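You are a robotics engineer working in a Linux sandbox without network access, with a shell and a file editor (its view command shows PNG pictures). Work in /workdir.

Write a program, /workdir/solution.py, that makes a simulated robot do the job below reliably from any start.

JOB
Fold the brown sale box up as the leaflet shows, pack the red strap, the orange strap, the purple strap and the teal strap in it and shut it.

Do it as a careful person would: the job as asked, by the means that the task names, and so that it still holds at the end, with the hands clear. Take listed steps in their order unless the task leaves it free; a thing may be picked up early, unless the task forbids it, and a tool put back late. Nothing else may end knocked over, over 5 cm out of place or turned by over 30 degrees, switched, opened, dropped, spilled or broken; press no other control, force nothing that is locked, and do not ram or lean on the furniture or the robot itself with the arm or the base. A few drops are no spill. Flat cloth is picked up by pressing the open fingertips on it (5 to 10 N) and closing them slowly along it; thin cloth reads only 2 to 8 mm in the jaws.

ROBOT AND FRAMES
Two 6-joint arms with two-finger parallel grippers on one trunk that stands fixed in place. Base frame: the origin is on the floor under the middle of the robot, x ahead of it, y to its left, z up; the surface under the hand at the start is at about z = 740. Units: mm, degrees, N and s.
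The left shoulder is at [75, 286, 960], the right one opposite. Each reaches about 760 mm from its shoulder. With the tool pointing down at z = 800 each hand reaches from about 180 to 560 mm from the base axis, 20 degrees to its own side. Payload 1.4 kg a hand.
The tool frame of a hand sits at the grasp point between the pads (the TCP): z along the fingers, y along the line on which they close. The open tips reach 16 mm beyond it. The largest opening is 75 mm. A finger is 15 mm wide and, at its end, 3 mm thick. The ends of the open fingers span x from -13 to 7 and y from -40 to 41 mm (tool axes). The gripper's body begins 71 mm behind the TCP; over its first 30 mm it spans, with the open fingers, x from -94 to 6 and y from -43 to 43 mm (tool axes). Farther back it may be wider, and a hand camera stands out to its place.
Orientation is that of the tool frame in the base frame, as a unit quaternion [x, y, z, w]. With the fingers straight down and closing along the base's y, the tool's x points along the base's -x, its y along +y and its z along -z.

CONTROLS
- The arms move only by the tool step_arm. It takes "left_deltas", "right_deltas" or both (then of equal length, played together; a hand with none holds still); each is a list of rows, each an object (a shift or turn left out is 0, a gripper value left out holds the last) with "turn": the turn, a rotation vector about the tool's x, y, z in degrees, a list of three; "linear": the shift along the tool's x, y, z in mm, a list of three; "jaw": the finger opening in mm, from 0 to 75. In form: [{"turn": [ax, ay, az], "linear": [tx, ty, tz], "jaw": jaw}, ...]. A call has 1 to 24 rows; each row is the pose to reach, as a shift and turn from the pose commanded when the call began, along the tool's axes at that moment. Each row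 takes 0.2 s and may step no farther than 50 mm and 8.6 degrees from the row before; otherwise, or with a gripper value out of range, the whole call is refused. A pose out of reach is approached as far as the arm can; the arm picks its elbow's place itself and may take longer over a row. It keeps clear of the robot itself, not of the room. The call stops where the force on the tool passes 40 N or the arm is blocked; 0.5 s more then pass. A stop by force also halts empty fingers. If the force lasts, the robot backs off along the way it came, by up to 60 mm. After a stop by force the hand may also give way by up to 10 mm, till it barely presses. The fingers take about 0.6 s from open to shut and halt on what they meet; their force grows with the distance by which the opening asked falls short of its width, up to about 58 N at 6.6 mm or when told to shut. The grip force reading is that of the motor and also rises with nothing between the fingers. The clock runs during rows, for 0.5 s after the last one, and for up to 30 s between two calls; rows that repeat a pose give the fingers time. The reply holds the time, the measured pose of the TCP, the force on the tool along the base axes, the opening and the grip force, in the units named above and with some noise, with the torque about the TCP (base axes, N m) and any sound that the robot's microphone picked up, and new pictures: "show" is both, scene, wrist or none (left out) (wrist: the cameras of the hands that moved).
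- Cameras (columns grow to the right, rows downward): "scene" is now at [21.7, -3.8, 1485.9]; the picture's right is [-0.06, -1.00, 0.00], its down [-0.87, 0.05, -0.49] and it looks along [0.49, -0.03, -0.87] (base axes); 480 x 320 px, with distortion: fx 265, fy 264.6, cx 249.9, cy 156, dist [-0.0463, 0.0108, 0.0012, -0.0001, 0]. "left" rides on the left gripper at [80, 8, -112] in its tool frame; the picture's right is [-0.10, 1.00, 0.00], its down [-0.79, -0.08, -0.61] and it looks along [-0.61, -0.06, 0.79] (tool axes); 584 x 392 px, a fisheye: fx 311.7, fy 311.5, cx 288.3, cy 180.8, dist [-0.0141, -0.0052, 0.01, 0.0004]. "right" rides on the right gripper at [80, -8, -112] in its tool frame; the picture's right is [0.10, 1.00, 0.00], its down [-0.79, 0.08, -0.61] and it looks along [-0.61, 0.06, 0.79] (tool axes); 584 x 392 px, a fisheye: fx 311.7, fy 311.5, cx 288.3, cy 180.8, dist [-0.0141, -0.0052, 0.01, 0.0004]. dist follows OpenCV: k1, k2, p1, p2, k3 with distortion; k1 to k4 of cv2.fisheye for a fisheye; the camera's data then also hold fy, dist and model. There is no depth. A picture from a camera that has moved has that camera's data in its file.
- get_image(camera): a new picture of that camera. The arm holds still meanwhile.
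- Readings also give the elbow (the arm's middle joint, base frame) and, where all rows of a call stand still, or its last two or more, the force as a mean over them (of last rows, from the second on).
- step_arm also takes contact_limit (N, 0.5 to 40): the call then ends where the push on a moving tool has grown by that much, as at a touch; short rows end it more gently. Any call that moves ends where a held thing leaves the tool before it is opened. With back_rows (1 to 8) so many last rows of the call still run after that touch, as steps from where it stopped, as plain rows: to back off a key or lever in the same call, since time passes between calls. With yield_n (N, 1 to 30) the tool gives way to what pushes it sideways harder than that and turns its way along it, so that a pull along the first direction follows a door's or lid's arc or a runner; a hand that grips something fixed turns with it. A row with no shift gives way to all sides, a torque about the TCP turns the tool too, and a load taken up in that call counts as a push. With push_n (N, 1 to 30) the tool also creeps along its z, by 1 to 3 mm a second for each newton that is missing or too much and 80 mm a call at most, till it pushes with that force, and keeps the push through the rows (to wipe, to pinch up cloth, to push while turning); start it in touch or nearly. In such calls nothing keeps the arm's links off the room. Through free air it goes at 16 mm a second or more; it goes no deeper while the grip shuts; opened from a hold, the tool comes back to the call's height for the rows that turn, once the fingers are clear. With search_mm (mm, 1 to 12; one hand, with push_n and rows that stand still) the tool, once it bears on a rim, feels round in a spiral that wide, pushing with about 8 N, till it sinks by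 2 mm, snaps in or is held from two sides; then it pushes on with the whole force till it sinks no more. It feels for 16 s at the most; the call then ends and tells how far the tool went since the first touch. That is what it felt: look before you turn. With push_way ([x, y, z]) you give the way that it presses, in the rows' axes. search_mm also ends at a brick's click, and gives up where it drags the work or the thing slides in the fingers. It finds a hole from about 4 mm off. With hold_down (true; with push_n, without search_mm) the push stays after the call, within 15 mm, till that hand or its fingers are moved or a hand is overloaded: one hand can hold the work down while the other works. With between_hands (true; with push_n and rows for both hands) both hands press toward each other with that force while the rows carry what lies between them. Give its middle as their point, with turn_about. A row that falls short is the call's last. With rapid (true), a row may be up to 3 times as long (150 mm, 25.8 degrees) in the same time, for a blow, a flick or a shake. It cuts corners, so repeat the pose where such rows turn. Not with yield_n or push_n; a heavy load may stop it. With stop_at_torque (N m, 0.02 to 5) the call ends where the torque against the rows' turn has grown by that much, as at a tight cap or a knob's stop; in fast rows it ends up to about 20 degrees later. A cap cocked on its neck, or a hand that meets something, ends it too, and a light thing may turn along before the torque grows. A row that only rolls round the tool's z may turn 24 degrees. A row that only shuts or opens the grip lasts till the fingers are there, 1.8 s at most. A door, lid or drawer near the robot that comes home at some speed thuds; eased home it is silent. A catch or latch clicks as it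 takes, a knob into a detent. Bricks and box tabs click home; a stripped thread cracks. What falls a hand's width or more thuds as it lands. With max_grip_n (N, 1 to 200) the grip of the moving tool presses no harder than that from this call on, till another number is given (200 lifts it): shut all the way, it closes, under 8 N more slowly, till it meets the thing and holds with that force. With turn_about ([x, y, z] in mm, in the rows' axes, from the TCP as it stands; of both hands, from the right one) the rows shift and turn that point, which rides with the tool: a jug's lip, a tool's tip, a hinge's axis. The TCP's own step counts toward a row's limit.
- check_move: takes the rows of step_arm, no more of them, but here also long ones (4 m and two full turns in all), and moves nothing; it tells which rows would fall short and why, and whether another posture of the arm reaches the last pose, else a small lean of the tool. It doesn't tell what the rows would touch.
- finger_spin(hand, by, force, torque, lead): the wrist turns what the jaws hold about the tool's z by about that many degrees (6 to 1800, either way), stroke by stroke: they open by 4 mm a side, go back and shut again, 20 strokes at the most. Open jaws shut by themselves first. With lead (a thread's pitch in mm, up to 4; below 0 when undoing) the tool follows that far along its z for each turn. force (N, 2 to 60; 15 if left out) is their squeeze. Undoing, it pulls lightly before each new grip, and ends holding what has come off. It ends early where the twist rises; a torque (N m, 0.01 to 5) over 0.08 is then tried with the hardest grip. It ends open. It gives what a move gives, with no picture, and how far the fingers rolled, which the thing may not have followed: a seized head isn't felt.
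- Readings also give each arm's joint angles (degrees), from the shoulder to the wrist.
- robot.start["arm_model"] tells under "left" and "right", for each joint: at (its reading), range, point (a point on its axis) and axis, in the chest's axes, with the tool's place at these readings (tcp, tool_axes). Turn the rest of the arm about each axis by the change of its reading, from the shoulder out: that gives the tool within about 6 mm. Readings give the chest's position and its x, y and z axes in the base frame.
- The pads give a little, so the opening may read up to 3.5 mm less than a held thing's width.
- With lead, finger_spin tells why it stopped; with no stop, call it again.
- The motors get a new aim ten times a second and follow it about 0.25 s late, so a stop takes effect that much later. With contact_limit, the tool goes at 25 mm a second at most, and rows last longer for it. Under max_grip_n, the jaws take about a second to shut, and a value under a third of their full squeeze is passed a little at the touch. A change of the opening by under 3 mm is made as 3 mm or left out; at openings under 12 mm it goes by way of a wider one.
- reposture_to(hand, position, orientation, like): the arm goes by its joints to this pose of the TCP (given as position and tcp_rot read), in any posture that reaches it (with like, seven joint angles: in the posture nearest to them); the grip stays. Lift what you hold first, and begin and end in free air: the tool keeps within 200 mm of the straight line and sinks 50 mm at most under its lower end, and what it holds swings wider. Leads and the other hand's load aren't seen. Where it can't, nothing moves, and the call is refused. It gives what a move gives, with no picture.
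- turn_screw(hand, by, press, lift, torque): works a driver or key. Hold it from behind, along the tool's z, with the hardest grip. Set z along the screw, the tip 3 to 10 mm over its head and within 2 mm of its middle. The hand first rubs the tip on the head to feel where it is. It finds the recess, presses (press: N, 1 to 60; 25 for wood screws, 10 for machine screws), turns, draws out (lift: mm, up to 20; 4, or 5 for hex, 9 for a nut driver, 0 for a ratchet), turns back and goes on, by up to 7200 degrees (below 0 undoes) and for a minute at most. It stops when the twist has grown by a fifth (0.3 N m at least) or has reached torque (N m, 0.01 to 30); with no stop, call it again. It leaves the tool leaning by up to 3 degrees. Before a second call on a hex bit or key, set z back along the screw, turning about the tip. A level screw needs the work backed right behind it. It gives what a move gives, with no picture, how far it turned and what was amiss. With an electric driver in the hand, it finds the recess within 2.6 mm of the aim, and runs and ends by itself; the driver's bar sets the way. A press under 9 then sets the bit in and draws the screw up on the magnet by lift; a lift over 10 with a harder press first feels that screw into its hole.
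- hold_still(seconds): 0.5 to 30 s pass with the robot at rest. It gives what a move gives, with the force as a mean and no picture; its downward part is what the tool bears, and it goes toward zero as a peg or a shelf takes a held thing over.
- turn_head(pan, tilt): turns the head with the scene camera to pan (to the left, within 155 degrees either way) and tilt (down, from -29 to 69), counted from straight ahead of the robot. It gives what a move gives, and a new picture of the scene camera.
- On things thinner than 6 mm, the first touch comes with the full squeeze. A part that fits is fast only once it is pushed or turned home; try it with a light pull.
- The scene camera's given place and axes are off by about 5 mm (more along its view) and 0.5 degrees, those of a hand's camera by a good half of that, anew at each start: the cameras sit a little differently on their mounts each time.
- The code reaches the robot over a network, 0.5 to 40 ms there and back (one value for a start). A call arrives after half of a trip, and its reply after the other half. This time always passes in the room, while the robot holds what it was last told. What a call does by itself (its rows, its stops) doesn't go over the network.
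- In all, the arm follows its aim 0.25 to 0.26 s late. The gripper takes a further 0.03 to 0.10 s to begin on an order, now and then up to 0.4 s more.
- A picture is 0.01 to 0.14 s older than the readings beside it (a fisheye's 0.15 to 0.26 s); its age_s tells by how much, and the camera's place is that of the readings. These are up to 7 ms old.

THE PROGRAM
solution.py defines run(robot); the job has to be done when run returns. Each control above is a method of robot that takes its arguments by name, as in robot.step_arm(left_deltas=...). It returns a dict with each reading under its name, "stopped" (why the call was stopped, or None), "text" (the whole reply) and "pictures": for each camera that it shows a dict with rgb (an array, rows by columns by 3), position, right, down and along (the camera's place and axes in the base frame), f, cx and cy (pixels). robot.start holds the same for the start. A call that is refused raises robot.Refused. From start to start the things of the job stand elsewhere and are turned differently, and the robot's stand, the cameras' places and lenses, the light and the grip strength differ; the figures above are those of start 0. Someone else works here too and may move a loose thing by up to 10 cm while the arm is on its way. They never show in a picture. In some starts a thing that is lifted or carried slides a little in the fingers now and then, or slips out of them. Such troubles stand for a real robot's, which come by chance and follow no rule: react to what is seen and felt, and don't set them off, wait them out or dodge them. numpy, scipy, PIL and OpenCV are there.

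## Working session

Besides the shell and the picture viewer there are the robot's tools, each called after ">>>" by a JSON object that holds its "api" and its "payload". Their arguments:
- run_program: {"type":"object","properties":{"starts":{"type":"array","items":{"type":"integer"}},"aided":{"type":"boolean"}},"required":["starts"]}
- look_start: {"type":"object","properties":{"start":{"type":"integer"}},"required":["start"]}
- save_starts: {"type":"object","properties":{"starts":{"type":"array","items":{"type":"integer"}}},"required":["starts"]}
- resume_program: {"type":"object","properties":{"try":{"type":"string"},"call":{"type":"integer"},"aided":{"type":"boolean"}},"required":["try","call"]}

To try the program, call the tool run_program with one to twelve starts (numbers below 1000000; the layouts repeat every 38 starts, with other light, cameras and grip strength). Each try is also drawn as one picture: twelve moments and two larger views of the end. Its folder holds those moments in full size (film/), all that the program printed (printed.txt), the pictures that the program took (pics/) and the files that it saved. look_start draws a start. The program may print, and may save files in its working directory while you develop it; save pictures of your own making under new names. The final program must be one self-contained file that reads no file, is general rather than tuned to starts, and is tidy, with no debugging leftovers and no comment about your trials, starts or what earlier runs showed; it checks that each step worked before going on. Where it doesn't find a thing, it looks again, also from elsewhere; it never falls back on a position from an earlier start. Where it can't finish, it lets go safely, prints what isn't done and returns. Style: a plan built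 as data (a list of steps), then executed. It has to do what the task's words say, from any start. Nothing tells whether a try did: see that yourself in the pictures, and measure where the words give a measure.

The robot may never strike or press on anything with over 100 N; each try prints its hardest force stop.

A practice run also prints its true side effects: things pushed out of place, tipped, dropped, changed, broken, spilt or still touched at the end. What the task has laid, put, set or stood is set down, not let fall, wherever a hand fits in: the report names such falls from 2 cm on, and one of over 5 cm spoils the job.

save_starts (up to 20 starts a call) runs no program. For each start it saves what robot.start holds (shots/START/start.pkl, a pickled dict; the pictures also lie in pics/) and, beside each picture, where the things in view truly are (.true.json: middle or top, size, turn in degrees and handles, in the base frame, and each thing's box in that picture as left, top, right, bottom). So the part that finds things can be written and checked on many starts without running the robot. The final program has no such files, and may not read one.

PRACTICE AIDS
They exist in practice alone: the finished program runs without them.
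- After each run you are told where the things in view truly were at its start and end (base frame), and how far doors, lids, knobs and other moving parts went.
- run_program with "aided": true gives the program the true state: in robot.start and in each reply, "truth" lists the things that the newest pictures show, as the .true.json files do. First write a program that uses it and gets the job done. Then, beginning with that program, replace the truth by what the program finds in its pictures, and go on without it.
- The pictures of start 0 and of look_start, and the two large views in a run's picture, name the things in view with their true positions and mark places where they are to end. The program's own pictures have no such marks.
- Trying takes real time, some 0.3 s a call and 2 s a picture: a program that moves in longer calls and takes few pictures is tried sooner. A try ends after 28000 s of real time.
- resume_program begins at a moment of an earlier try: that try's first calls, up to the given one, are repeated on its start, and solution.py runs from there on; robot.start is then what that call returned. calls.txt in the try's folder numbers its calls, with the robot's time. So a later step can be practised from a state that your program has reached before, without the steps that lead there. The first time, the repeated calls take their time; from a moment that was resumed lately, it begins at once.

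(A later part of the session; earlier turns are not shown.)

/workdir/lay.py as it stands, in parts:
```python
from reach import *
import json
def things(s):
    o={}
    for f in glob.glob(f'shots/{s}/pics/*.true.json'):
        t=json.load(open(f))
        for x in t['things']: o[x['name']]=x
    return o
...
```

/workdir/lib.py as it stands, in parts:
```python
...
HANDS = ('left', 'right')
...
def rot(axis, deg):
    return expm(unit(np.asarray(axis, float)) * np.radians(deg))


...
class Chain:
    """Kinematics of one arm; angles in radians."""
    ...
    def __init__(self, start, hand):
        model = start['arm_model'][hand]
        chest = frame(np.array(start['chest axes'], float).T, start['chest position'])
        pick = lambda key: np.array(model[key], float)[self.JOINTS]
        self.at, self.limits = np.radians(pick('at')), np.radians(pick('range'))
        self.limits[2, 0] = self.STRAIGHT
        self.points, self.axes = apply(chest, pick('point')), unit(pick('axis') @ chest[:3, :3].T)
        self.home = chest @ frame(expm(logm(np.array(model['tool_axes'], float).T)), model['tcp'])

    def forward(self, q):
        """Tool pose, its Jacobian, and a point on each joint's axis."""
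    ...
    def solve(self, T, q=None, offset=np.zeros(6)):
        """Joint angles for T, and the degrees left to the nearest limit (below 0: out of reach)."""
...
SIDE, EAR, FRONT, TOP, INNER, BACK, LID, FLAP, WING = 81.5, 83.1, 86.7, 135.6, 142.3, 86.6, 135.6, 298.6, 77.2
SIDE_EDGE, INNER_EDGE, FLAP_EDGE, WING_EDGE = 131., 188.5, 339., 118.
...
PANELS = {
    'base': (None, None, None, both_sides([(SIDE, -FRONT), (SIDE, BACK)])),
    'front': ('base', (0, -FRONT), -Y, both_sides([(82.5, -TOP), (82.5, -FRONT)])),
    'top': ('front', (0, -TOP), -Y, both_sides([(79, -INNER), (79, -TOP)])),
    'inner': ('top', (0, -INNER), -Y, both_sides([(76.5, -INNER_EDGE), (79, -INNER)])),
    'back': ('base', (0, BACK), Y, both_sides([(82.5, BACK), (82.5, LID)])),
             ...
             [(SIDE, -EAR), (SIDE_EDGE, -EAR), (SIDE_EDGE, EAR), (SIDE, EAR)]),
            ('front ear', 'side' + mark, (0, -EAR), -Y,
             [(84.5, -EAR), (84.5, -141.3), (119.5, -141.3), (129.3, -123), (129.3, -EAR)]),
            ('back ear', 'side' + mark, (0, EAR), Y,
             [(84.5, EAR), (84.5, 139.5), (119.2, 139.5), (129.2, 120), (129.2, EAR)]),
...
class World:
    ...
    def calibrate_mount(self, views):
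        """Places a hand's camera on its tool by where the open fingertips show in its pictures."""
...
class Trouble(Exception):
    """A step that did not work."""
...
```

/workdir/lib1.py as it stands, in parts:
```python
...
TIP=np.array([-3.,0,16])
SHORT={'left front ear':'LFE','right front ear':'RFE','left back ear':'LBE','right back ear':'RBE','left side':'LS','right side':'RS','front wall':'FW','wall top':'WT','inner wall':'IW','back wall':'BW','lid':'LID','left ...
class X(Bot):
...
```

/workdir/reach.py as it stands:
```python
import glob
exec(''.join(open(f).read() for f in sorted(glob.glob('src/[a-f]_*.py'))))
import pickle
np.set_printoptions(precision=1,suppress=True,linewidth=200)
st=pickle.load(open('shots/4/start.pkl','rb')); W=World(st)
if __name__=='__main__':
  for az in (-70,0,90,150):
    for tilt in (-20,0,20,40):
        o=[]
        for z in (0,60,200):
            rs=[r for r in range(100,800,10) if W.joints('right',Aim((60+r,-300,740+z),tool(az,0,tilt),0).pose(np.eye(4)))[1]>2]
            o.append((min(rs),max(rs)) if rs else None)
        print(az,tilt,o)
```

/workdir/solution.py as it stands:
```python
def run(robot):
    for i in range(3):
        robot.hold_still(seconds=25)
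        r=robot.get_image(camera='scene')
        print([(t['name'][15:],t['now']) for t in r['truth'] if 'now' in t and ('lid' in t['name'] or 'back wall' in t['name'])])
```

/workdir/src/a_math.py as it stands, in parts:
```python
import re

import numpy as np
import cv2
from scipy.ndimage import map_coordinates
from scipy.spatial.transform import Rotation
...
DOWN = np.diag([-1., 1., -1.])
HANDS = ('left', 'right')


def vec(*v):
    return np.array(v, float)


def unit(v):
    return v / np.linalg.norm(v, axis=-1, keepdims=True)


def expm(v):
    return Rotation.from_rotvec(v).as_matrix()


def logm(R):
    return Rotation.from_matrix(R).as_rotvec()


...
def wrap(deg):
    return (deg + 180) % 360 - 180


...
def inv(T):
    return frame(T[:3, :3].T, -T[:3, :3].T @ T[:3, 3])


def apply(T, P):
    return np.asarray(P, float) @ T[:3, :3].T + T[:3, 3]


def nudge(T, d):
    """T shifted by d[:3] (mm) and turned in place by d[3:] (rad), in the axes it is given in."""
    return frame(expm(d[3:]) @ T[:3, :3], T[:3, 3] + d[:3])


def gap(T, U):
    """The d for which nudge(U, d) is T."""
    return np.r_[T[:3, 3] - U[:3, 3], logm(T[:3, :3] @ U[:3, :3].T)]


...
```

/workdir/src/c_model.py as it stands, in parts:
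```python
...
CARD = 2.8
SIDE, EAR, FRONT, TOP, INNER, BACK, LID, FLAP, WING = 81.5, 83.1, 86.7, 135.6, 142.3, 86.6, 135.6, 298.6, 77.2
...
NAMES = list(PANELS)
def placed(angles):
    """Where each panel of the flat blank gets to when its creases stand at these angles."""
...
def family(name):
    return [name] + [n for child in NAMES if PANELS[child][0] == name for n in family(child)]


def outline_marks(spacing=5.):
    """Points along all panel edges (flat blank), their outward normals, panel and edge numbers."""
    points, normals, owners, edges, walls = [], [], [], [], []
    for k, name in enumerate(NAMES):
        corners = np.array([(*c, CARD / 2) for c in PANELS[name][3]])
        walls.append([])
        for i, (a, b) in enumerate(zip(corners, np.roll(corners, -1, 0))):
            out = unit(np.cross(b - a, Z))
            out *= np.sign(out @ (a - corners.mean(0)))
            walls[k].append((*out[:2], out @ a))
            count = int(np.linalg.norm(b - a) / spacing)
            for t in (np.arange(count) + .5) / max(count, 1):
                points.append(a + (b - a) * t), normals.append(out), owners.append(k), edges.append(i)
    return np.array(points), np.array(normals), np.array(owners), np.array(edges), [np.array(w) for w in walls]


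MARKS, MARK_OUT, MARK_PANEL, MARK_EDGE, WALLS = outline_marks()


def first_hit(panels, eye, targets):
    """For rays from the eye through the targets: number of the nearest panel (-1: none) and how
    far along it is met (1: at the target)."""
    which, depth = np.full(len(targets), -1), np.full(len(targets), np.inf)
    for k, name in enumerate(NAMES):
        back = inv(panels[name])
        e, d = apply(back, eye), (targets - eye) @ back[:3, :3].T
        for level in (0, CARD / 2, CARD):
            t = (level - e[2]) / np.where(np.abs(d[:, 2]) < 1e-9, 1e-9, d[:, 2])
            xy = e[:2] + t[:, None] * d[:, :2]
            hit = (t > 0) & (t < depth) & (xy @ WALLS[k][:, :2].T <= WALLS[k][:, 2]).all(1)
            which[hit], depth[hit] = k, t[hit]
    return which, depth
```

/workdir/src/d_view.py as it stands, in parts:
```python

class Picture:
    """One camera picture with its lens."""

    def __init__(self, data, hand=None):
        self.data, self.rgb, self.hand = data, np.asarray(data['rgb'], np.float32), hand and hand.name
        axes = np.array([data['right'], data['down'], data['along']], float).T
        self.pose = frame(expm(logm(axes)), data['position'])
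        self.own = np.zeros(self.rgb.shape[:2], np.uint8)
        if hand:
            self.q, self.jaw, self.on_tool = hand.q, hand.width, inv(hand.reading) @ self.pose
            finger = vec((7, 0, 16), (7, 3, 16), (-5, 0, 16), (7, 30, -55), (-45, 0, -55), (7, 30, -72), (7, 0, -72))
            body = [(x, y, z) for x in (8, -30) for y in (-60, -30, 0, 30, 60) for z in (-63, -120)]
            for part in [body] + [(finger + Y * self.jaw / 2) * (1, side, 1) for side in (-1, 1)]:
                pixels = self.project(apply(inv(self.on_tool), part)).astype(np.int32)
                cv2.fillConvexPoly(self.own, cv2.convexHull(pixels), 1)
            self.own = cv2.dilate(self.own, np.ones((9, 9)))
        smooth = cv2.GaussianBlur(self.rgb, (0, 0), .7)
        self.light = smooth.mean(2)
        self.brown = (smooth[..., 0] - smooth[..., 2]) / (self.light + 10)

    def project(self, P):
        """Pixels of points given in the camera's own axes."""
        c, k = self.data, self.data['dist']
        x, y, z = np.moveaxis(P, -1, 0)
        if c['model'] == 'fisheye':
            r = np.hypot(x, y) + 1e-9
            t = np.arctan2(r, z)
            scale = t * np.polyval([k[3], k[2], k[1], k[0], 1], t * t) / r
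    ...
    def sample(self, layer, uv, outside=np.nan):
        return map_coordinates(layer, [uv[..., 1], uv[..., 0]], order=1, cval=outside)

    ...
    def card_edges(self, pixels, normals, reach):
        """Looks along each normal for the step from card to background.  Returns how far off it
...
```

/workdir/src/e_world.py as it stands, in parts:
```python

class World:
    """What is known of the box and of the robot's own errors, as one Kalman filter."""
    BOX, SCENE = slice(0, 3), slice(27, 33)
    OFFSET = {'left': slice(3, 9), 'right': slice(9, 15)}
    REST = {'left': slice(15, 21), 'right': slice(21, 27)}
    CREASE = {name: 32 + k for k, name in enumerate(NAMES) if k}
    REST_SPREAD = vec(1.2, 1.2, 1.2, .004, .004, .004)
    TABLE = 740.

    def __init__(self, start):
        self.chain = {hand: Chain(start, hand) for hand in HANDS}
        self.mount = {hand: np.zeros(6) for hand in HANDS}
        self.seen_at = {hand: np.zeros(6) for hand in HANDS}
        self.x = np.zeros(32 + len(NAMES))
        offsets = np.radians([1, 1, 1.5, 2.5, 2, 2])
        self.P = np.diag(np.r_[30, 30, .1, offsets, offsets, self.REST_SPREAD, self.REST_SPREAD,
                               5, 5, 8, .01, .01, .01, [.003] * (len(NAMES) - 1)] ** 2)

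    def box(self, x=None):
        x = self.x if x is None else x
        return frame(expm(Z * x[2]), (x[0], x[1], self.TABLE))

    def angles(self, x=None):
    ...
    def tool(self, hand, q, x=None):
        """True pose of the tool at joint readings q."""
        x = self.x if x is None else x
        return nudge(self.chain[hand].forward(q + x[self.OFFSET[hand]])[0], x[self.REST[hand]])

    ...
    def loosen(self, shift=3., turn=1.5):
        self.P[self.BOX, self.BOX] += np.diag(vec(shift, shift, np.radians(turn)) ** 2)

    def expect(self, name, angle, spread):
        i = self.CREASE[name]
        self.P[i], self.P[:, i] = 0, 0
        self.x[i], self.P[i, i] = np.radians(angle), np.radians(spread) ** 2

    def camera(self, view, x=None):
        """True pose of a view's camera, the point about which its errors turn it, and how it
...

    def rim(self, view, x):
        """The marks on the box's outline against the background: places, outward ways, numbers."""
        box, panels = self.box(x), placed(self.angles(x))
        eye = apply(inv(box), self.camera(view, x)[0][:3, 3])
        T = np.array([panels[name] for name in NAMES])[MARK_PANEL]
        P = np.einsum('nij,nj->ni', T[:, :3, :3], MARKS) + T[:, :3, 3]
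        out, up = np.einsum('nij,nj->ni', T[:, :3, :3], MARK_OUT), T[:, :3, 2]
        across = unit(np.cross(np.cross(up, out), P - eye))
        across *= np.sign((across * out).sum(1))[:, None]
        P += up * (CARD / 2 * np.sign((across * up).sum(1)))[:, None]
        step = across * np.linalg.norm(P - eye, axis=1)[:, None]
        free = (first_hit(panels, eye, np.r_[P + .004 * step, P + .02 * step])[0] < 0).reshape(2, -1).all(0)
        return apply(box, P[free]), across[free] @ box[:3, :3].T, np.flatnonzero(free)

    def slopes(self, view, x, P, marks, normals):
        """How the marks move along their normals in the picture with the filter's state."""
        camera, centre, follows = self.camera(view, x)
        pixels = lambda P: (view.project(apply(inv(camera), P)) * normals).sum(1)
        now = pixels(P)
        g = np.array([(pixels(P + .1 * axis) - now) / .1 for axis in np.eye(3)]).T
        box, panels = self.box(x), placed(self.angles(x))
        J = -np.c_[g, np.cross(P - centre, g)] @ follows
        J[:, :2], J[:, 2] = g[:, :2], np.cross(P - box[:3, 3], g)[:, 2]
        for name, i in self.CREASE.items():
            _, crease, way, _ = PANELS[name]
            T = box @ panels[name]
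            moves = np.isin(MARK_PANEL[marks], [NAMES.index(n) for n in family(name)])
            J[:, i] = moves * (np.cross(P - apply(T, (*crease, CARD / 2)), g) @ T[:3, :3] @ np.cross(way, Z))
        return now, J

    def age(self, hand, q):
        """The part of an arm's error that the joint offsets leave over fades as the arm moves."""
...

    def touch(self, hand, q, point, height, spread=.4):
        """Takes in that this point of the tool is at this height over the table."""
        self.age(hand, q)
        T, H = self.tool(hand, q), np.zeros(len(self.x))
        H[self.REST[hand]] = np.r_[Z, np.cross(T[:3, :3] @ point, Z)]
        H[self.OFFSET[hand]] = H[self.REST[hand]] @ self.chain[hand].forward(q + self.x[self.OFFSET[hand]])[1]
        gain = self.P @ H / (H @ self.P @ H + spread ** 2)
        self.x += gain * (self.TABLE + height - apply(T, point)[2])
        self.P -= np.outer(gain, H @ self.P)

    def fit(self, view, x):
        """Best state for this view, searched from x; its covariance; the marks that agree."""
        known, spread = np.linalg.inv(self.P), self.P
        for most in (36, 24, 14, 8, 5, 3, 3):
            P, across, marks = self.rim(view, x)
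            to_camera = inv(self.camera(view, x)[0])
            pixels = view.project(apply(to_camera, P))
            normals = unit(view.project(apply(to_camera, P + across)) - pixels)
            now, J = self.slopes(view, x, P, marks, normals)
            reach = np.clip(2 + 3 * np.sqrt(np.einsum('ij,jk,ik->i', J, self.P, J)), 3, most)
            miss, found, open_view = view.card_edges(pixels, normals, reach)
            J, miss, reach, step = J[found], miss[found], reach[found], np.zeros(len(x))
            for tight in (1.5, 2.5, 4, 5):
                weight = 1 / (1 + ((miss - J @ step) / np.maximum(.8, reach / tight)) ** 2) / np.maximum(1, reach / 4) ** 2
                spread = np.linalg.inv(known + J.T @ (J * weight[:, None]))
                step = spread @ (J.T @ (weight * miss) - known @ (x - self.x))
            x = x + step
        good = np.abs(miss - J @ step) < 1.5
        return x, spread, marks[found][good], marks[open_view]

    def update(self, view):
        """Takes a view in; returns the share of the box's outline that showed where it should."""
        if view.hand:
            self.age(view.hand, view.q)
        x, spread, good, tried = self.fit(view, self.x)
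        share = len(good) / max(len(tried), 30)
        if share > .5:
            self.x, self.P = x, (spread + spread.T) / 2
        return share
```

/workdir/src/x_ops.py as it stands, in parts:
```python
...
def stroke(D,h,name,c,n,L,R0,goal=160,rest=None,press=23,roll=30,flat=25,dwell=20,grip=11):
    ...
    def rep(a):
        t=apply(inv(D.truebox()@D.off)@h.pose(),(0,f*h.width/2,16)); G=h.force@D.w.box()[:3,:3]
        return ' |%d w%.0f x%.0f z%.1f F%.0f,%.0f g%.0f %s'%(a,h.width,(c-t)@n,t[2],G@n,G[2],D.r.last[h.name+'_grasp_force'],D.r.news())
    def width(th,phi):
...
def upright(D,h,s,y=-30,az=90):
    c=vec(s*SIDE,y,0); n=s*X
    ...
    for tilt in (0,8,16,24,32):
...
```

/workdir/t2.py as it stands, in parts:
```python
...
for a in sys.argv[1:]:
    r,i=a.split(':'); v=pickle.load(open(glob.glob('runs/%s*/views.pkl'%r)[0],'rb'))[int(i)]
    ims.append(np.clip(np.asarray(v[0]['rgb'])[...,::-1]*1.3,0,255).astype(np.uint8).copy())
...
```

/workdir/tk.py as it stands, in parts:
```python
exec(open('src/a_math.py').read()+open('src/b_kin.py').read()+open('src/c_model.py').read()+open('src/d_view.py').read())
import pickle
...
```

```bash
cd /workdir && mkdir -p old && cp -r src old/src5 && mv src/x_cal.py src/x_fin.py src/x_ops.py old/ && python3 - <<'P'
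import re
s=open('src/a_math.py').read()
s=s.replace('''import re

import numpy as np
import cv2
from scipy''','''"""Folds the brown sale box as its leaflet shows, packs the four straps in it and shuts it.

One Kalman filter follows the box, each of its creases and the errors of both arms from the
pictures.  The card springs back by about half, so every panel is bent well past its place, again
and again, till it is seen to rest there.  The steps are listed in PLAN at the end.
"""
import re
from collections import namedtuple

import cv2
import numpy as np
from scipy''')
s=s.replace('''def unit(v):''','''def sin(deg):
    return np.sin(np.radians(deg))


def cos(deg):
    return np.cos(np.radians(deg))


def asin(ratio):
    return np.degrees(np.arcsin(np.clip(ratio, -1, 1)))


def bearing(v):
    return np.degrees(np.arctan2(v[1], v[0]))


def unit(v):''')
s=s.replace('''def nudge(T, d):''','''def handed(T):
    """Turns the y axis round if T is a mirrored frame."""
    return np.diag([1, np.sign(np.linalg.det(T)), 1, 1])


def nudge(T, d):''')
s=s.replace("HANDS = ('left', 'right')\n","HANDS = ('left', 'right')\n\n\nclass Trouble(Exception):\n    \"\"\"Something did not work, or is not where it was.\"\"\"\n")
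s+='''

TABLE = frame(p=(0, 0, 740.))
'''
open('src/a_math.py','w').write(s)

s=open('src/d_view.py').read()
s=s.replace('''        self.brown = (smooth[..., 0] - smooth[..., 2]) / (self.light + 10)
''','''        self.brown = (smooth[..., 0] - smooth[..., 2]) / (self.light + 10)
        grey = (np.ptp(smooth, axis=2) < .3 * smooth.max(2)) & (self.light > .3 * np.percentile(self.light, 95))
        self.hsv = cv2.cvtColor(smooth / np.median(smooth[grey], 0), cv2.COLOR_RGB2HSV)

    def mask(self, colour):
        hue, within, saturation, value = COLOURS[colour]
        return np.float32((np.abs(wrap(self.hsv[..., 0] - hue)) < within) & (self.hsv[..., 1] > saturation)
                          & (self.hsv[..., 2] > value))
''')
s=s.replace('''class Picture:''','''# Hue, how far it may be off, least saturation and least brightness, once greys are made neutral.
COLOURS = {'card': (35, 8, .2, .15), 'red': (1, 12, .42, .2), 'orange': (21, 7.5, .5, .35),
           'purple': (263, 20, .3, .2), 'teal': (180, 16, .3, .2)}


class Picture:''')
s+='''
    def edge_strength(self, pixels, normals, bare):
        """From 0 to 1, how clearly an edge of card shows at each pixel: by colour against the bare
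        background, by shade against other card.  NaN where the frame or a gripper is in the way."""
        lines = pixels[:, None] + normals[:, None] * vec(-3.5, -1.5, 1.5, 3.5)[:, None]
        brown, light = self.sample(self.brown, lines), np.log(self.sample(self.light, lines) + 5)
        colour, shade = brown[:, :2] - brown[:, :1:-1], np.abs(light[:, :2] - light[:, :1:-1])
        strength = np.clip(np.where(bare[:, None], colour / .3, shade / .25), 0, 1).mean(1)
        hidden = (self.sample(self.own, pixels, 1) > 0) | ((self.sample(self.hsv[..., 2], lines) < .45) & (brown < .3)).any(1)
        return np.where(hidden, np.nan, strength)
'''
open('src/d_view.py','w').write(s)

s=open('src/e_world.py').read()
s=s.replace('''    TABLE = 740.
''','''    SURE = np.radians(3)
''')
s=s.replace('''        self.x = np.zeros(32 + len(NAMES))
''','''        self.x, self.mirror = np.zeros(32 + len(NAMES)), 1
''')
s=s.replace('''        x = self.x if x is None else x
        return frame(expm(Z * x[2]), (x[0], x[1], self.TABLE))
''','''        """The box frame; mirrored if the lid lies to the robot's right, so that +x always points away."""
        x = self.x if x is None else x
        return TABLE @ frame(expm(Z * x[2]) * (1, self.mirror, 1), (x[0], x[1], 0))
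''')
a=s.index('    def rim(self'); b=s.index('    def slopes(')
s=s[:a]+'''    def unsure(self):
        return [name for name, i in self.CREASE.items() if self.P[i, i] > self.SURE ** 2]

    def marks(self, x=None, which=slice(None)):
        """Places, outward ways and panel normals of the outline marks, in the box frame."""
        panels = placed(self.angles(x))
        T = np.array([panels[name] for name in NAMES])[MARK_PANEL[which]]
        turned = lambda v: np.einsum('nij,nj->ni', T[:, :3, :3], v[which])
        return turned(MARKS) + T[:, :3, 3], turned(MARK_OUT), T[:, :3, 2]

    def outline(self, view, x, names):
        """The marks of these panels that stand out from what is behind them: numbers, places, pixels,
        outward normals in the picture, and whether it is the bare background that is behind them."""
        marks = np.flatnonzero(np.isin(MARK_PANEL, [NAMES.index(name) for name in names]))
        to_camera = inv(self.camera(view, x)[0]) @ self.box(x)
        eye, (P, out, up) = inv(to_camera)[:3, 3], self.marks(x, marks)
        across = unit(np.cross(np.cross(up, out), P - eye))
        across *= np.sign((across * out).sum(1))[:, None]
        P += up * (CARD / 2 * np.sign((across * up).sum(1)))[:, None]
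        step = across * np.linalg.norm(P - eye, axis=1)[:, None]
        behind = first_hit(placed(self.angles(x)), eye, np.r_[P + .004 * step, P + .02 * step]).reshape(2, -1).min(0)
        pixels = view.project(apply(to_camera, P))
        normals = unit(view.project(apply(to_camera, P + across)) - pixels)
        return [a[behind > 1.025] for a in (marks, apply(self.box(x), P), pixels, normals, np.isinf(behind))]

'''+s[b:]
s=s.replace('''            J[:, i] = moves * (np.cross(P - apply(T, (*crease, CARD / 2)), g) @ T[:3, :3] @ np.cross(way, Z))
        return now, J
''','''            axis = self.mirror * T[:3, :3] @ np.cross(way, Z)
            J[:, i] = moves * (np.cross(P - apply(T, (*crease, CARD / 2)), g) @ axis)
        return J
''')
a=s.index('    def touch(self')
s=s[:a]+'''    def fit(self, view, x):
        """Best state for this view, searched from x; its covariance; the share of the outline that
        shows where it should.  Panels on unsure creases are left out."""
        known, names = np.linalg.inv(self.P), set(NAMES).difference(*map(family, self.unsure()))
        for most in (36, 24, 14, 8, 5, 3, 3):
            *found, bare = self.outline(view, x, names)
            marks, P, pixels, normals = (a[bare] for a in found)
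            if not len(marks):
                return x, self.P, 0
            J = self.slopes(view, x, P, marks, normals)
            reach = np.clip(2 + 3 * np.sqrt(np.einsum('ij,jk,ik->i', J, self.P, J)), 3, most)
            miss, found, in_view = view.card_edges(pixels, normals, reach)
            J, miss, reach, step = J[found], miss[found], reach[found], np.zeros(len(x))
            for tight in (1.5, 2.5, 4, 5):
                weight = 1 / (1 + ((miss - J @ step) / np.maximum(.8, reach / tight)) ** 2)
                weight /= np.maximum(1, reach / 4) ** 2
                spread = np.linalg.inv(known + J.T @ (J * weight[:, None]))
                step = spread @ (J.T @ (weight * miss) - known @ (x - self.x))
            x = x + step
        return x, (spread + spread.T) / 2, (np.abs(miss - J @ step) < 1.5).sum() / max(in_view.sum(), 30)

    def search_crease(self, view, x, name):
        """The angle at which the edges of a panel, and of those on it, show best; None if none stands out."""
        i, x = self.CREASE[name], x.copy()
        names = set(family(name)).difference(*[family(n) for n in self.unsure() if n in family(name)[1:]])
        expected, spread = np.degrees(self.x[i]), np.degrees(np.sqrt(self.P[i, i]))
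        angles, scores = np.arange(max(expected - 2.5 * spread, -35), expected + 2.5 * spread, 1.5), []
        for angle in angles:
            x[i] = np.radians(angle)
            strength = view.edge_strength(*self.outline(view, x, names)[2:])
            scores.append(np.nansum(strength - .35) - .5 * ((angle - expected) / spread) ** 2)
        return angles[np.argmax(scores)] if max(scores) > 3 else None

    def update(self, view):
        """Takes a view in, if the box shows in it about where it should."""
        if view.hand:
            self.age(view.hand, view.q)
        x, spread, share = self.fit(view, self.x)
        unsure = self.unsure()
        if share > .5 and unsure:
            for name in unsure:
                angle = None if name in sum((family(n)[1:] for n in self.unsure()), []) else self.search_crease(view, x, name)
                if angle is not None:
                    self.expect(name, angle, 2)
                    x[self.CREASE[name]] = np.radians(angle)
            x, spread, share = self.fit(view, x)
        if share > .5:
            self.x, self.P = x, spread
        return share > .5

    def from_above(self, view, layer, level=0):
        """A layer of the view as it would lie on the GRID at this height over the table."""
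        points = apply(inv(self.camera(view)[0]) @ TABLE, GRID + level * Z)
        return view.sample(layer, view.project(points), 0) * (points[..., 2] > 0)

    def search_box(self, view, turns):
        """Puts the box where its shape, turned by one of these angles, covers the most card in the view."""
        card, half = np.float32(self.from_above(view, view.mask('card')) - .4), 130
        around = np.stack(np.meshgrid(*[CELL * np.arange(-half, half + 1)] * 2, [0], indexing='ij'), -1).reshape(-1, 3)
        eye = apply(inv(self.box()), self.camera(view)[0][:3, 3])
        shape = np.isfinite(first_hit(placed(self.angles()), eye, around * (1, self.mirror, 1)))
        shape = np.float32(shape.reshape(2 * half + 1, -1))
        shape = 2 * shape - cv2.dilate(shape, np.ones((15, 15)))
        turned = lambda turn: cv2.warpAffine(shape, cv2.getRotationMatrix2D((half, half), turn, 1), shape.shape)
        scores = np.array([cv2.filter2D(card, -1, turned(turn), borderType=cv2.BORDER_CONSTANT) for turn in turns])
        k, row, column = np.unravel_index(scores.argmax(), scores.shape)
        yaw = wrap(turns[k])
        if abs(yaw) > 90:
            yaw, self.mirror = wrap(yaw + 180), -self.mirror
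        self.x[self.BOX] = *GRID[row, column, :2], np.radians(yaw)
        self.loosen(8, 3)

    def find_strap(self, view, colour):
        """Middle of the coiled strap of this colour on the table, or None."""
        mask = np.float32(self.from_above(view, view.mask(colour), STRAP_HEIGHT / 2) > .5)
        radius = CELL * np.hypot(*np.mgrid[-16:17, -16:17])
        disc, ring = radius < STRAP_RADIUS, (radius > STRAP_RADIUS + 14) & (radius < STRAP_RADIUS + 23)
        score = cv2.filter2D(mask, -1, disc / disc.sum() - 2 * ring / ring.sum())
        if score.max() < .55:
            return None
        best = GRID[np.unravel_index(score.argmax(), score.shape)]
        cells = GRID[(mask > 0) & (np.linalg.norm(GRID - best, axis=2) < STRAP_RADIUS + 14)]
        moments = cv2.moments(cv2.convexHull(np.float32(cells[:, :2])))
        return vec(moments['m10'], moments['m01'], 0) / moments['m00']

    def bare_table(self, view):
        """The x of the table's front edge, and for each cell the distance to anything but bare table."""
        saturation, value = (self.from_above(view, view.hsv[..., k]) for k in (1, 2))
        grey = (saturation < .12) & (value > .1)
        shade = np.log(np.where(grey, value, np.nan))[:, np.abs(GRID[0, :, 1]) < 380]
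        step = np.abs(np.nan_to_num(shade[4:] - shade[:-4]))
        seen = np.isfinite(shade[4:] - shade[:-4]).sum(1)
        lines = GRID[4:, 0, 0][((step > .06).sum(1) > .6 * np.maximum(seen, 60)) & (GRID[4:, 0, 0] < self.x[0] - SIDE)]
        edge = lines.max(initial=GRID[0, 0, 0])
        usual = np.median(value[grey & (GRID[..., 0] > edge) & (np.linalg.norm(GRID[..., :2] - self.x[:2], axis=2) < 350)])
        bare = grey & (np.abs(value / usual - 1) < .3)
        return edge, CELL * cv2.distanceTransform(np.uint8(bare), cv2.DIST_L2, 5)
'''
s=s.replace('''
class World:''','''
CELL = 3.
GRID = np.stack(np.meshgrid(np.arange(100, 860, CELL), np.arange(-620, 620, CELL), [0], indexing='ij'), -1)[:, :, 0]
STRAP_RADIUS, STRAP_HEIGHT = 25., 20.


class World:''')
open('src/e_world.py','w').write(s)

s=open('src/c_model.py').read()
a=s.index('def first_hit')
s=s[:a]+'''def first_hit(panels, eye, targets):
    """How far along the rays from the eye through the targets the box is met (1: at the target)."""
    depth = np.full(len(targets), np.inf)
    for k, name in enumerate(NAMES):
        back = inv(panels[name])
        e, d = apply(back, eye), (targets - eye) @ back[:3, :3].T
        for level in (0, CARD / 2, CARD):
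            t = (level - e[2]) / np.where(np.abs(d[:, 2]) < 1e-9, 1e-9, d[:, 2])
            xy = e[:2] + t[:, None] * d[:, :2]
            hit = (t > 0) & (t < depth) & (xy @ WALLS[k][:, :2].T <= WALLS[k][:, 2]).all(1)
            depth[hit] = t[hit]
    return depth
'''
s=s.replace('''outward normals, panel and edge numbers."""
    points, normals, owners, edges, walls = [], [], [], [], []''','''outward normals and panel numbers; each panel's bounds."""
    points, normals, owners, walls = [], [], [], []''')
s=s.replace("for i, (a, b) in enumerate(zip(corners, np.roll(corners, -1, 0))):","for a, b in zip(corners, np.roll(corners, -1, 0)):")
s=s.replace(", owners.append(k), edges.append(i)",", owners.append(k)").replace("np.array(owners), np.array(edges),","np.array(owners),").replace("MARK_PANEL, MARK_EDGE, WALLS","MARK_PANEL, WALLS")
open('src/c_model.py','w').write(s)
P
cat > src/f_hand.py <<'E'


class Aim:
    """Where a fingertip is to be and how the tool is to stand, the opening, and the force with
    which the tip is to press.  finger: -1 or 1 for the tip on that side of the tool's y, 0 for
    the point between the tips.  span: the opening that the jaws will truly have, if it differs."""

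    def __init__(self, tip, R, jaw, finger=0, push=(0, 0, 0), span=None, speed=200):
        self.tip, self.R, self.jaw, self.push, self.speed = vec(*tip), R, np.clip(jaw, 0, 75), vec(*push), speed
        self.point = vec(lowest_corner(R), finger * (self.jaw if span is None else span) / 2, 16)

    def pose(self, within):
        return within @ frame(self.R, self.tip - self.R @ self.point) @ handed(within)


def lowest_corner(R):
    """Tool x of the place on a fingertip's end that meets the table first."""
    return 1.2 - np.clip(35 * R[2, 0], -5.2, 5.2)


class Hand:
    """Moves one arm to true poses: its joint offsets, friction and softness are made up for.
    Aims are in the box frame unless another is named."""
    LAG = np.radians([.22, .9, .55, .55, .48, .42])
    STIFF = vec(80, 80, 80, 10, 10, 10) * 1000

    def __init__(self, robot, world, name):
        self.robot, self.world, self.name, self.chain = robot, world, name, world.chain[name]
        self.other, self.post, self.clicks, self.jaw, self.in_step = None, None, 0, 75., False
        self.read(robot.start)
        self.forget()

    def read(self, reply):
        get = lambda key: reply[f'{self.name}_{key}']
        self.reading = frame(Rotation.from_quat(get('tcp_rot')).as_matrix(), get('position'))
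        self.q = self.chain.solve(self.reading, np.radians(get('joint angles'))[Chain.JOINTS], np.full(6, -1.))[0]
        self.width, self.force = get('grip_width'), vec(*get('force'))

    def forget(self):
        """Gives up the goal: the arm is to stay where it is."""
        self.goal, self.sent, self.lag, self.load, self.push = self.q, self.q, np.zeros(6), np.zeros(6), np.zeros(3)

    def command_anew(self):
        """Rows count from the last command, which is unknown at the start and after a stop: this sets it."""
        T = self.chain.forward(self.sent)[0]
        try:
            self.read(self.robot.reposture_to(
                hand=self.name, position=T[:3, 3].tolist(), like=np.insert(np.degrees(self.sent), 2, 0).tolist(),
                orientation=Rotation.from_matrix(T[:3, :3]).as_quat().tolist()))
            self.in_step = True
        except self.robot.Refused:
            pass

    def frame(self, within):
        return self.world.box() if within is None else within

    def tip(self, aim, within=None):
        """Where the point of the tool that this aim speaks of is now."""
        within = self.frame(within)
        return apply(inv(within) @ self.world.tool(self.name, self.q) @ handed(within), aim.point)

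    def outward(self, place, within=None):
        """Heading from the shoulder to this place."""
        return bearing(vec(*place) - apply(inv(self.frame(within)), self.chain.points[0]))

    def room(self, aims, within=None):
        """Degrees that the joints have to spare at the worst of these aims."""
        q, least = None, np.inf
        for aim in aims:
            q, room = self.world.joints(self.name, aim.pose(self.frame(within)), q)
            least = min(least, room)
        return least

    def choose(self, options, aims_for, within=None):
        """The first option whose aims the arm reaches with room to spare, else the best one."""
        rooms = []
        for option in options:
            rooms.append(self.room(aims_for(option), within))
            if rooms[-1] > 5:
                break
        if max(rooms) < -3:
            raise Trouble(f'the {self.name} hand does not reach that far')
        return options[int(np.argmax(rooms))]

    def rows(self, aims, within=None, rest=3, exact=True):
        """Joint commands and openings that lead through the aims and rest there for some rows.  The
        jaws answer sooner than the arm, so they get their orders a row later."""
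        within, commands, jaws = self.frame(within), [], [self.jaw]
        goal, lag, load, push = self.goal, self.lag, self.load, self.push
        for aim in aims:
            start, end = self.world.tool(self.name, goal), aim.pose(within)
            point = apply(handed(within), aim.point)
            a, b, turn = apply(start, point), apply(end, point), gap(end, start)[3:]
            first, change = push, within[:3, :3] @ aim.push - push
            count = int(np.ceil(max(1, 5 * np.linalg.norm(b - a) / aim.speed, np.linalg.norm(change) / 8,
                                    np.degrees(np.linalg.norm(turn)) / min(7, aim.speed / 10))))
            for part in np.arange(1, count + 1) / count:
                R, push = expm(turn * part) @ start[:3, :3], first + change * part
                q, room = self.world.joints(self.name, frame(R, a + (b - a) * part - R @ point), goal)
                if exact and room < -8:
                    raise Trouble(f'the {self.name} hand does not reach that far')
                q = np.clip(q, *(self.chain.limits + np.radians([1, -1])).T)
                bend = self.chain.forward(q)[1].T @ np.r_[push, np.cross(R @ point, push)] / self.STIFF
                goal, load, lag = q, bend, np.clip(lag + 3 * (q + bend - goal - load), -self.LAG, self.LAG)
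                commands.append(goal + load + lag)
                jaws.append(aim.jaw)
        self.goal, self.lag, self.load, self.push, self.jaw, self.post = goal, lag, load, push, jaws[-1], None
        rest = max(rest, jaws[-1] != jaws[-2])
        return list(zip(commands + commands[-1:] * rest, jaws + jaws[-1:] * rest))

    def go(self, *aims, within=None, rest=3, **options):
        play({self: self.rows(aims, within, rest)}, **options)

    def travel(self, aim, within=None, rest=3):
        """Up, over the box and down to the aim; the wrist turns the way round that its joints allow."""
        start, end = self.world.tool(self.name, self.goal), aim.pose(self.frame(within))
        a, b = (apply(inv(TABLE) @ T, (lowest_corner(T), 0, 16)) for T in (start, end))
        rows = []
        if np.linalg.norm((gap(end, start) * (1, 1, 0, 60, 60, 60))) > 45:
            line, marks = np.linspace(a, b, 7), apply(inv(TABLE) @ self.world.box(), self.world.marks()[0])
            near = np.linalg.norm(marks[:, None, :2] - line[:, :2], axis=2).min(1) < 110
            lift = lambda p: np.r_[p[:2], max(p[2], marks[near, 2].max(initial=40) + 30)]
            joints = np.linspace(self.goal, self.world.joints(self.name, end)[0], 7)
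            turns = [self.world.tool(self.name, q)[:3, :3] for q in joints]
            rows = self.rows([Aim(p, R, jaw) for p, R, jaw in zip(np.linspace(lift(a), lift(b), 7), turns,
                                                                  [self.jaw] + 6 * [aim.jaw])], TABLE, 0, exact=False)
        play({self: rows + self.rows([aim], within, rest)})

    def settle(self, good=1., tries=2):
        """Works off what friction has left of the way to the goal."""
        for _ in range(tries):
            J, short, lag = self.chain.forward(self.q)[1], self.goal - self.q, self.sent - self.q
            if np.linalg.norm(J[:3] @ short) < good:
                break
            way, matters = np.sign(short), np.abs(short) * np.linalg.norm(J[:3], axis=0) > .4
            self.lag = np.where(matters, way * np.maximum(way * lag, .8 * self.LAG), lag - short)
            play({self: [(self.goal + self.lag, self.jaw)] * 3})

    def wait(self, rows, **options):
        play({self: [(self.sent, self.jaw)] * rows}, **options)

    def view(self):
        return Picture(self.robot.get_image(camera=self.name)['pictures'][self.name], self)


def play(rows, **options):
    """Sends joint commands for one hand or both.  Card that slides out from between the fingers
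    stops the rows, and so may a lagging arm; then they are taken up again."""
    first, lagged = next(iter(rows)), False
    while any(rows.values()):
        for hand in (first, first.other):
            if not hand.in_step:
                hand.command_anew()
        deltas, sent, left = {}, {hand: hand.sent for hand in rows}, []
        while len(left) < 24 and any(rows.values()):
            whole = True
            for hand, commands in rows.items():
                q, jaw = commands[0] if commands else (sent[hand], hand.jaw)
                d = gap(hand.chain.forward(q)[0], hand.chain.forward(sent[hand])[0])
                parts = int(max(np.linalg.norm(d[:3]) / 48, np.degrees(np.linalg.norm(d[3:])) / 8.3)) + 1
                sent[hand], whole = sent[hand] + (q - sent[hand]) / parts, whole and parts == 1
                D = inv(hand.chain.forward(hand.sent)[0]) @ hand.chain.forward(sent[hand])[0]
                deltas.setdefault(hand.name + '_deltas', []).append(
                    dict(linear=D[:3, 3].tolist(), turn=np.degrees(logm(D[:3, :3])).tolist(), jaw=float(jaw)))
            left.append(rows)
            rows = {hand: commands[whole:] for hand, commands in rows.items()}
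        reply = first.robot.step_arm(**deltas, **options)
        first.read(reply), first.other.read(reply)
        first.clicks += len(re.findall('click', ''.join(re.findall('heard.*', reply['text']))))
        for hand in rows:
            hand.sent = sent[hand]
        stop = reply['stopped'] or next(iter(re.findall('.*out of reach.*', reply['text'])), None)
        if stop:
            first.in_step = first.other.in_step = False
            lags = 'blocked' in stop and not lagged and all(np.linalg.norm(hand.force) < 15 for hand in rows)
            row, lagged = re.search(r'row (\d+)', stop), lagged or lags
            if not (row and (lags or 'held thing left' in stop)):
                for hand in rows:
                    hand.forget()
                raise Trouble(stop)
            rows = left[min(int(row[1]), len(left)) - 1]
            for hand, commands in rows.items():
                hand.sent = commands[0][0] if commands else hand.sent
E
```

```text
(no output)
```

```bash
cd /workdir && python3 - <<'P'
s=open('src/f_hand.py').read()
s=s.replace('''        rows = []
        if np.linalg.norm((gap(end, start) * (1, 1, 0, 60, 60, 60))) > 45:''','''        rows = self.rows([Aim(a, start[:3, :3], self.jaw)], TABLE, 0) if self.push.any() else []
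        if np.linalg.norm(gap(end, start) * (1, 1, 0, 60, 60, 60)) > 45:''')
s=s.replace('''            rows = self.rows([Aim(p, R, jaw) for p, R, jaw in zip(np.linspace(lift(a), lift(b), 7), turns,
                                                                  [self.jaw] + 6 * [aim.jaw])], TABLE, 0, exact=False)''','''            ways = zip(np.linspace(lift(a), lift(b), 7), turns, [self.jaw] + 6 * [aim.jaw])
            rows += self.rows([Aim(*way) for way in ways], TABLE, 0, exact=False)''')
s=s.replace("self.other, self.post, self.clicks, self.jaw, self.in_step = None, None, 0, 75., False","self.other = self.post = self.carries = None\n        self.clicks, self.jaw, self.in_step = 0, 75., False")
open('src/f_hand.py','w').write(s)
P
cat > src/g_job.py <<'E'


LID_END, FRONT_END = 1, -1
STRAPS = ('red', 'orange', 'purple', 'teal')

# Ways to hold the box down: the end whose hand does it, the place, the tool, the opening, the force.
HOLDS = {'by the front': (FRONT_END, (0, -121, CARD), tool(90, 90, 38), 75, 12),
         'by the lid': (LID_END, (0, 150, CARD), tool(-90, -90, 35), 75, 15),
         'from behind': (LID_END, (0, 28, CARD), tool(-90, -90, 40), 75, 20),
         'by the base': (FRONT_END, (0, -30, CARD), tool(90, 90, 25), 60, 18),
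         'by the rim': (FRONT_END, (0, -83.5, 53), tool(90, 90, 48), 75, 13)}


class Job:
    """The two hands and what they know of the table."""

    def __init__(self, robot):
        self.robot, self.world = robot, World(robot.start)
        self.left, self.right = self.hands = [Hand(robot, self.world, name) for name in HANDS]
        self.left.other, self.right.other = self.right, self.left
        self.found, self.edge, self.bare, self.work = False, None, None, None
        self.straps, self.packed = {}, {}

    def hand(self, end):
        return self.left if end * self.world.mirror > 0 else self.right

    def aside(self, hand, x, y):
        side = 1 if hand is self.left else -1
        hand.travel(Aim((x, side * y, 240), tool(-side * 20), 0 if hand.carries else 75), TABLE)

    def park(self, hand):
        if hand.post != 'parked':
            self.aside(hand, 240, 340)
            hand.post = 'parked'

    def alone(self, hand):
        self.park(hand.other)
        return hand

    def hold(self, how):
        """Has one hand hold the box down; returns the other."""
        end, place, R, jaw, force = HOLDS[how]
        hand, place = self.hand(end), vec(*place)
        if hand.post != how:
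            self.alone(hand).travel(Aim(place + 70 * Z, R, jaw))
            self.look(hand)
            hand.go(Aim(place + 6 * Z, R, jaw, speed=100))
            hand.settle(1.5)
            press = Aim(place, R, jaw, push=-force * Z)
            hand.go(Aim(place, R, jaw, speed=30), press, rest=1)
            if abs(hand.tip(press)[2] - place[2]) > 7:
                raise Trouble(f'the hand does not bear on the box {how}')
            hand.post = how
        return hand.other

    def views(self):
        """The table from the head, with the arms out of the way, and then from each hand."""
        for hand in self.hands:
            self.park(hand)
        yield Picture(self.robot.get_image(camera='scene')['pictures']['scene'])
        for hand in self.hands:
            for place in ((300, 340), (400, 280), (380, 100)):
                self.aside(hand, *place)
                yield hand.view()
            self.park(hand)

    def survey(self):
        """Finds the box, wherever it is now; returns the view that shows it."""
        for view in self.views():
            self.world.loosen()
            if self.found and self.world.update(view):
                return view
            yaw = np.degrees(self.world.x[2])
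            self.world.search_box(view, yaw + np.arange(-45, 46, 3) if self.found else np.arange(0, 360, 4))
            if self.world.update(view):
                self.found = True
                return view
        raise Trouble('the box is nowhere to be seen')

    def look(self, hand):
        """Checks the box and its creases in a picture from this hand."""
        view = hand.view()
        for shift, turn in ((3, 1.5), (10, 4)):
            self.world.loosen(shift, turn)
            if self.world.update(view):
                return view
        raise Trouble('the box is not where it was')

    def angle(self, name):
        if name in self.world.unsure():
            raise Trouble(f'the {name} panel does not show')
        return self.world.angles()[name]

    def strap(self, colour):
        """Where a strap was last seen; it is looked for if that is not known."""
        if colour not in self.straps:
            spots = (self.world.find_strap(view, colour) for view in self.views())
            spot = next((spot for spot in spots if spot is not None), None)
            if spot is None:
                raise Trouble(f'the {colour} strap is nowhere to be seen')
            self.straps[colour] = spot
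        return self.straps[colour]

    def nearest(self, spot):
        return self.left if spot[1] > 0 else self.right

    def let_go(self):
        """Takes both hands off the box; a strap stays in its hand."""
        for hand in sorted(self.hands, key=lambda hand: hand.post in HOLDS):
            if not hand.carries and hand.jaw < hand.width + 3:
                hand.jaw = min(hand.width + 15, 75)
                hand.wait(3)
            self.park(hand)
E
cat > src/h_ops.py <<'E'


def find_everything(job):
    """Finds the box, the table's edge and the straps, and has each hand learn its errors by the box."""
    world = job.world
    job.robot.turn_head(pan=0, tilt=60)
    job.edge, job.bare = world.bare_table(job.survey())
    job.work = vec(max(397, job.edge + 85), -90 * world.mirror, 0)
    for colour in STRAPS:
        job.strap(colour)
    for hand, side in ((job.left, 1), (job.right, -1)):
        centre = (apply(inv(TABLE) @ world.box(), (0, 75 + 110 * side * world.mirror, 0)) + (360, 110 * side, 0)) / 2
        views = []
        for shift, R in (((-30, 20 * side, 140), tool(0)), ((-20, -20 * side, 100), tool(-80 * side, -60 * side, 15)),
                         ((0, 0, 100), tool(40 * side, -30 * side, 20))):
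            job.alone(hand).travel(Aim(centre + shift, R, 75), TABLE)
            views.append(hand.view())
        world.calibrate_mount(views)
        if sum(world.update(view) for view in views) < 2:
            raise Trouble(f'the {hand.name} hand does not see the box where the head saw it')


def strap_aim(spot, body, tilt, jaw, up=0, speed=200):
    """The fingers round a strap that lies at this spot, or so much above it."""
    R = tool(body, body, tilt)
    return Aim(spot + (12 + up) * Z + 6 * R[:, 2] + (lowest_corner(R) - 1) * R[:, 0], R, jaw, speed=speed)


def strap_path(spot, body, tilt):
    return [strap_aim(spot, body, tilt, 75, up) for up in (65, 0)]


def pick(job, hand, colour, tilt):
    """Takes a strap by its rim, with the tool leaning outward by tilt."""
    for _ in range(4):
        spot = job.strap(colour)
        body = hand.outward(spot, TABLE)
        job.alone(hand).travel(strap_aim(spot, body, tilt, 75, 65), TABLE)
        view = hand.view()
        job.world.age(hand.name, hand.q)
        seen, _ = job.world.find_strap(view, colour), job.straps.pop(colour)
        if seen is None:
            continue
        job.straps[colour] = seen
        if np.linalg.norm(seen - spot) < 25:
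            break
    else:
        raise Trouble(f'the {colour} strap is not where it was')
    hand.go(strap_aim(seen, body, tilt, 75, 24), within=TABLE)
    hand.settle(2)
    del job.straps[colour]
    hand.go(strap_aim(seen, body, tilt, 75, speed=60), strap_aim(seen, body, tilt, 0), within=TABLE, rest=7, max_grip_n=20)
    hand.go(strap_aim(seen, body, tilt, 0, 15, speed=80), within=TABLE, rest=1)
    hand.carries = (colour, tilt, seen)
    check_grip(hand)


def check_grip(hand):
    if not 1.5 * STRAP_RADIUS < hand.width < 2.3 * STRAP_RADIUS:
        colour, hand.carries = hand.carries[0], None
        raise Trouble(f'the {colour} strap is not in the fingers')


def carry(hand, spot, body, within=None):
    hand.travel(strap_aim(spot, body, hand.carries[1], 0, 62), within)
    check_grip(hand)


def set_down(hand, spot, body, within=None):
    """Lowers the strap that the hand carries onto the spot, and lets go of it there."""
    tilt = hand.carries[1]
    hand.go(strap_aim(spot, body, tilt, 0, 28, speed=120), within=within)
    hand.settle(2)
    check_grip(hand)
    hand.go(strap_aim(spot, body, tilt, 0, speed=60), within=within, rest=2)
    hand.carries, jaw = None, hand.width + 11
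    hand.go(strap_aim(spot, body, tilt, jaw), within=within)
    hand.go(strap_aim(spot, body, tilt, jaw, 20, speed=80), strap_aim(spot, body, tilt, jaw, 65), within=within)


def clearance(job, points):
    """How far points on the table are from all that the blank sweeps on its way to the work place,
    and from where the fingers need room there."""
    world, least = job.world, np.inf
    blank = [((-SIDE_EDGE, -INNER), (SIDE_EDGE, 290)), ((-SIDE, -INNER_EDGE), (SIDE, FLAP_EDGE))]
    for part in np.linspace(0, 1, 9):
        local = apply(inv(world.box(world.x[:3] + part * (job.work - world.x[:3]))) @ TABLE, points)[..., :2]
        for low, high in blank + [((-25, -260), (45, -INNER_EDGE))] * int(part):
            least = np.minimum(least, np.linalg.norm(local - np.clip(local, low, high), axis=-1))
    return least


def free_spot(job, hand, colour):
    """Bare table near a strap, within easy reach and clear of the work and of the other straps."""
    distance = lambda spot: np.linalg.norm(GRID[..., :2] - spot[:2], axis=2)
    others = np.min([distance(job.strap(other)) for other in STRAPS if other != colour], 0)
    own = job.strap(colour)
    bare = np.maximum(job.bare, np.where(distance(own) < 100, np.minimum(job.bare + 90, 45), 0))
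    cost = distance(own) + 20 * sum(np.maximum(0, short) for short in (
        60 - clearance(job, GRID), 90 - others, 50 - bare, job.edge + 60 - GRID[..., 0], np.abs(GRID[..., 1]) - 400,
        np.abs(distance(hand.chain.points[0]) - 370) - 120))
    return GRID[np.unravel_index(cost.argmin(), cost.shape)]


def make_room(job):
    """Moves aside each strap that lies in the way of the folding, or too far off to be packed from there."""
    for colour in STRAPS:
        for _ in range(2):
            put_back(job)
            spot = job.strap(colour)
            hand = job.nearest(spot)
            path = lambda spot, tilt: strap_path(spot, hand.outward(spot, TABLE), tilt)
            if clearance(job, spot) > STRAP_RADIUS + 15 and hand.room(path(spot, 16), TABLE) > 5:
                break
            target = free_spot(job, hand, colour)
            tilt = hand.choose((0, 8, 16, 24, 32, 39, 46), lambda t: path(spot, t) + path(target, t), TABLE)
            pick(job, hand, colour, tilt)
            carry(hand, target, hand.outward(target, TABLE), TABLE)
            set_down(hand, target, hand.outward(target, TABLE), TABLE)
            seen = job.world.find_strap(hand.view(), colour)
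            if seen is None:
                raise Trouble(f'the {colour} strap is not where it was put')
            job.straps[colour] = seen


def put_back(job):
    """Sets a strap that is still in a hand down where it was taken from."""
    for hand in job.hands:
        if hand.carries:
            spot = hand.carries[2]
            carry(hand, spot, hand.outward(spot, TABLE), TABLE)
            set_down(hand, spot, hand.outward(spot, TABLE), TABLE)


def is_square(job, shift, turn):
    off = job.world.x[:3] - job.work
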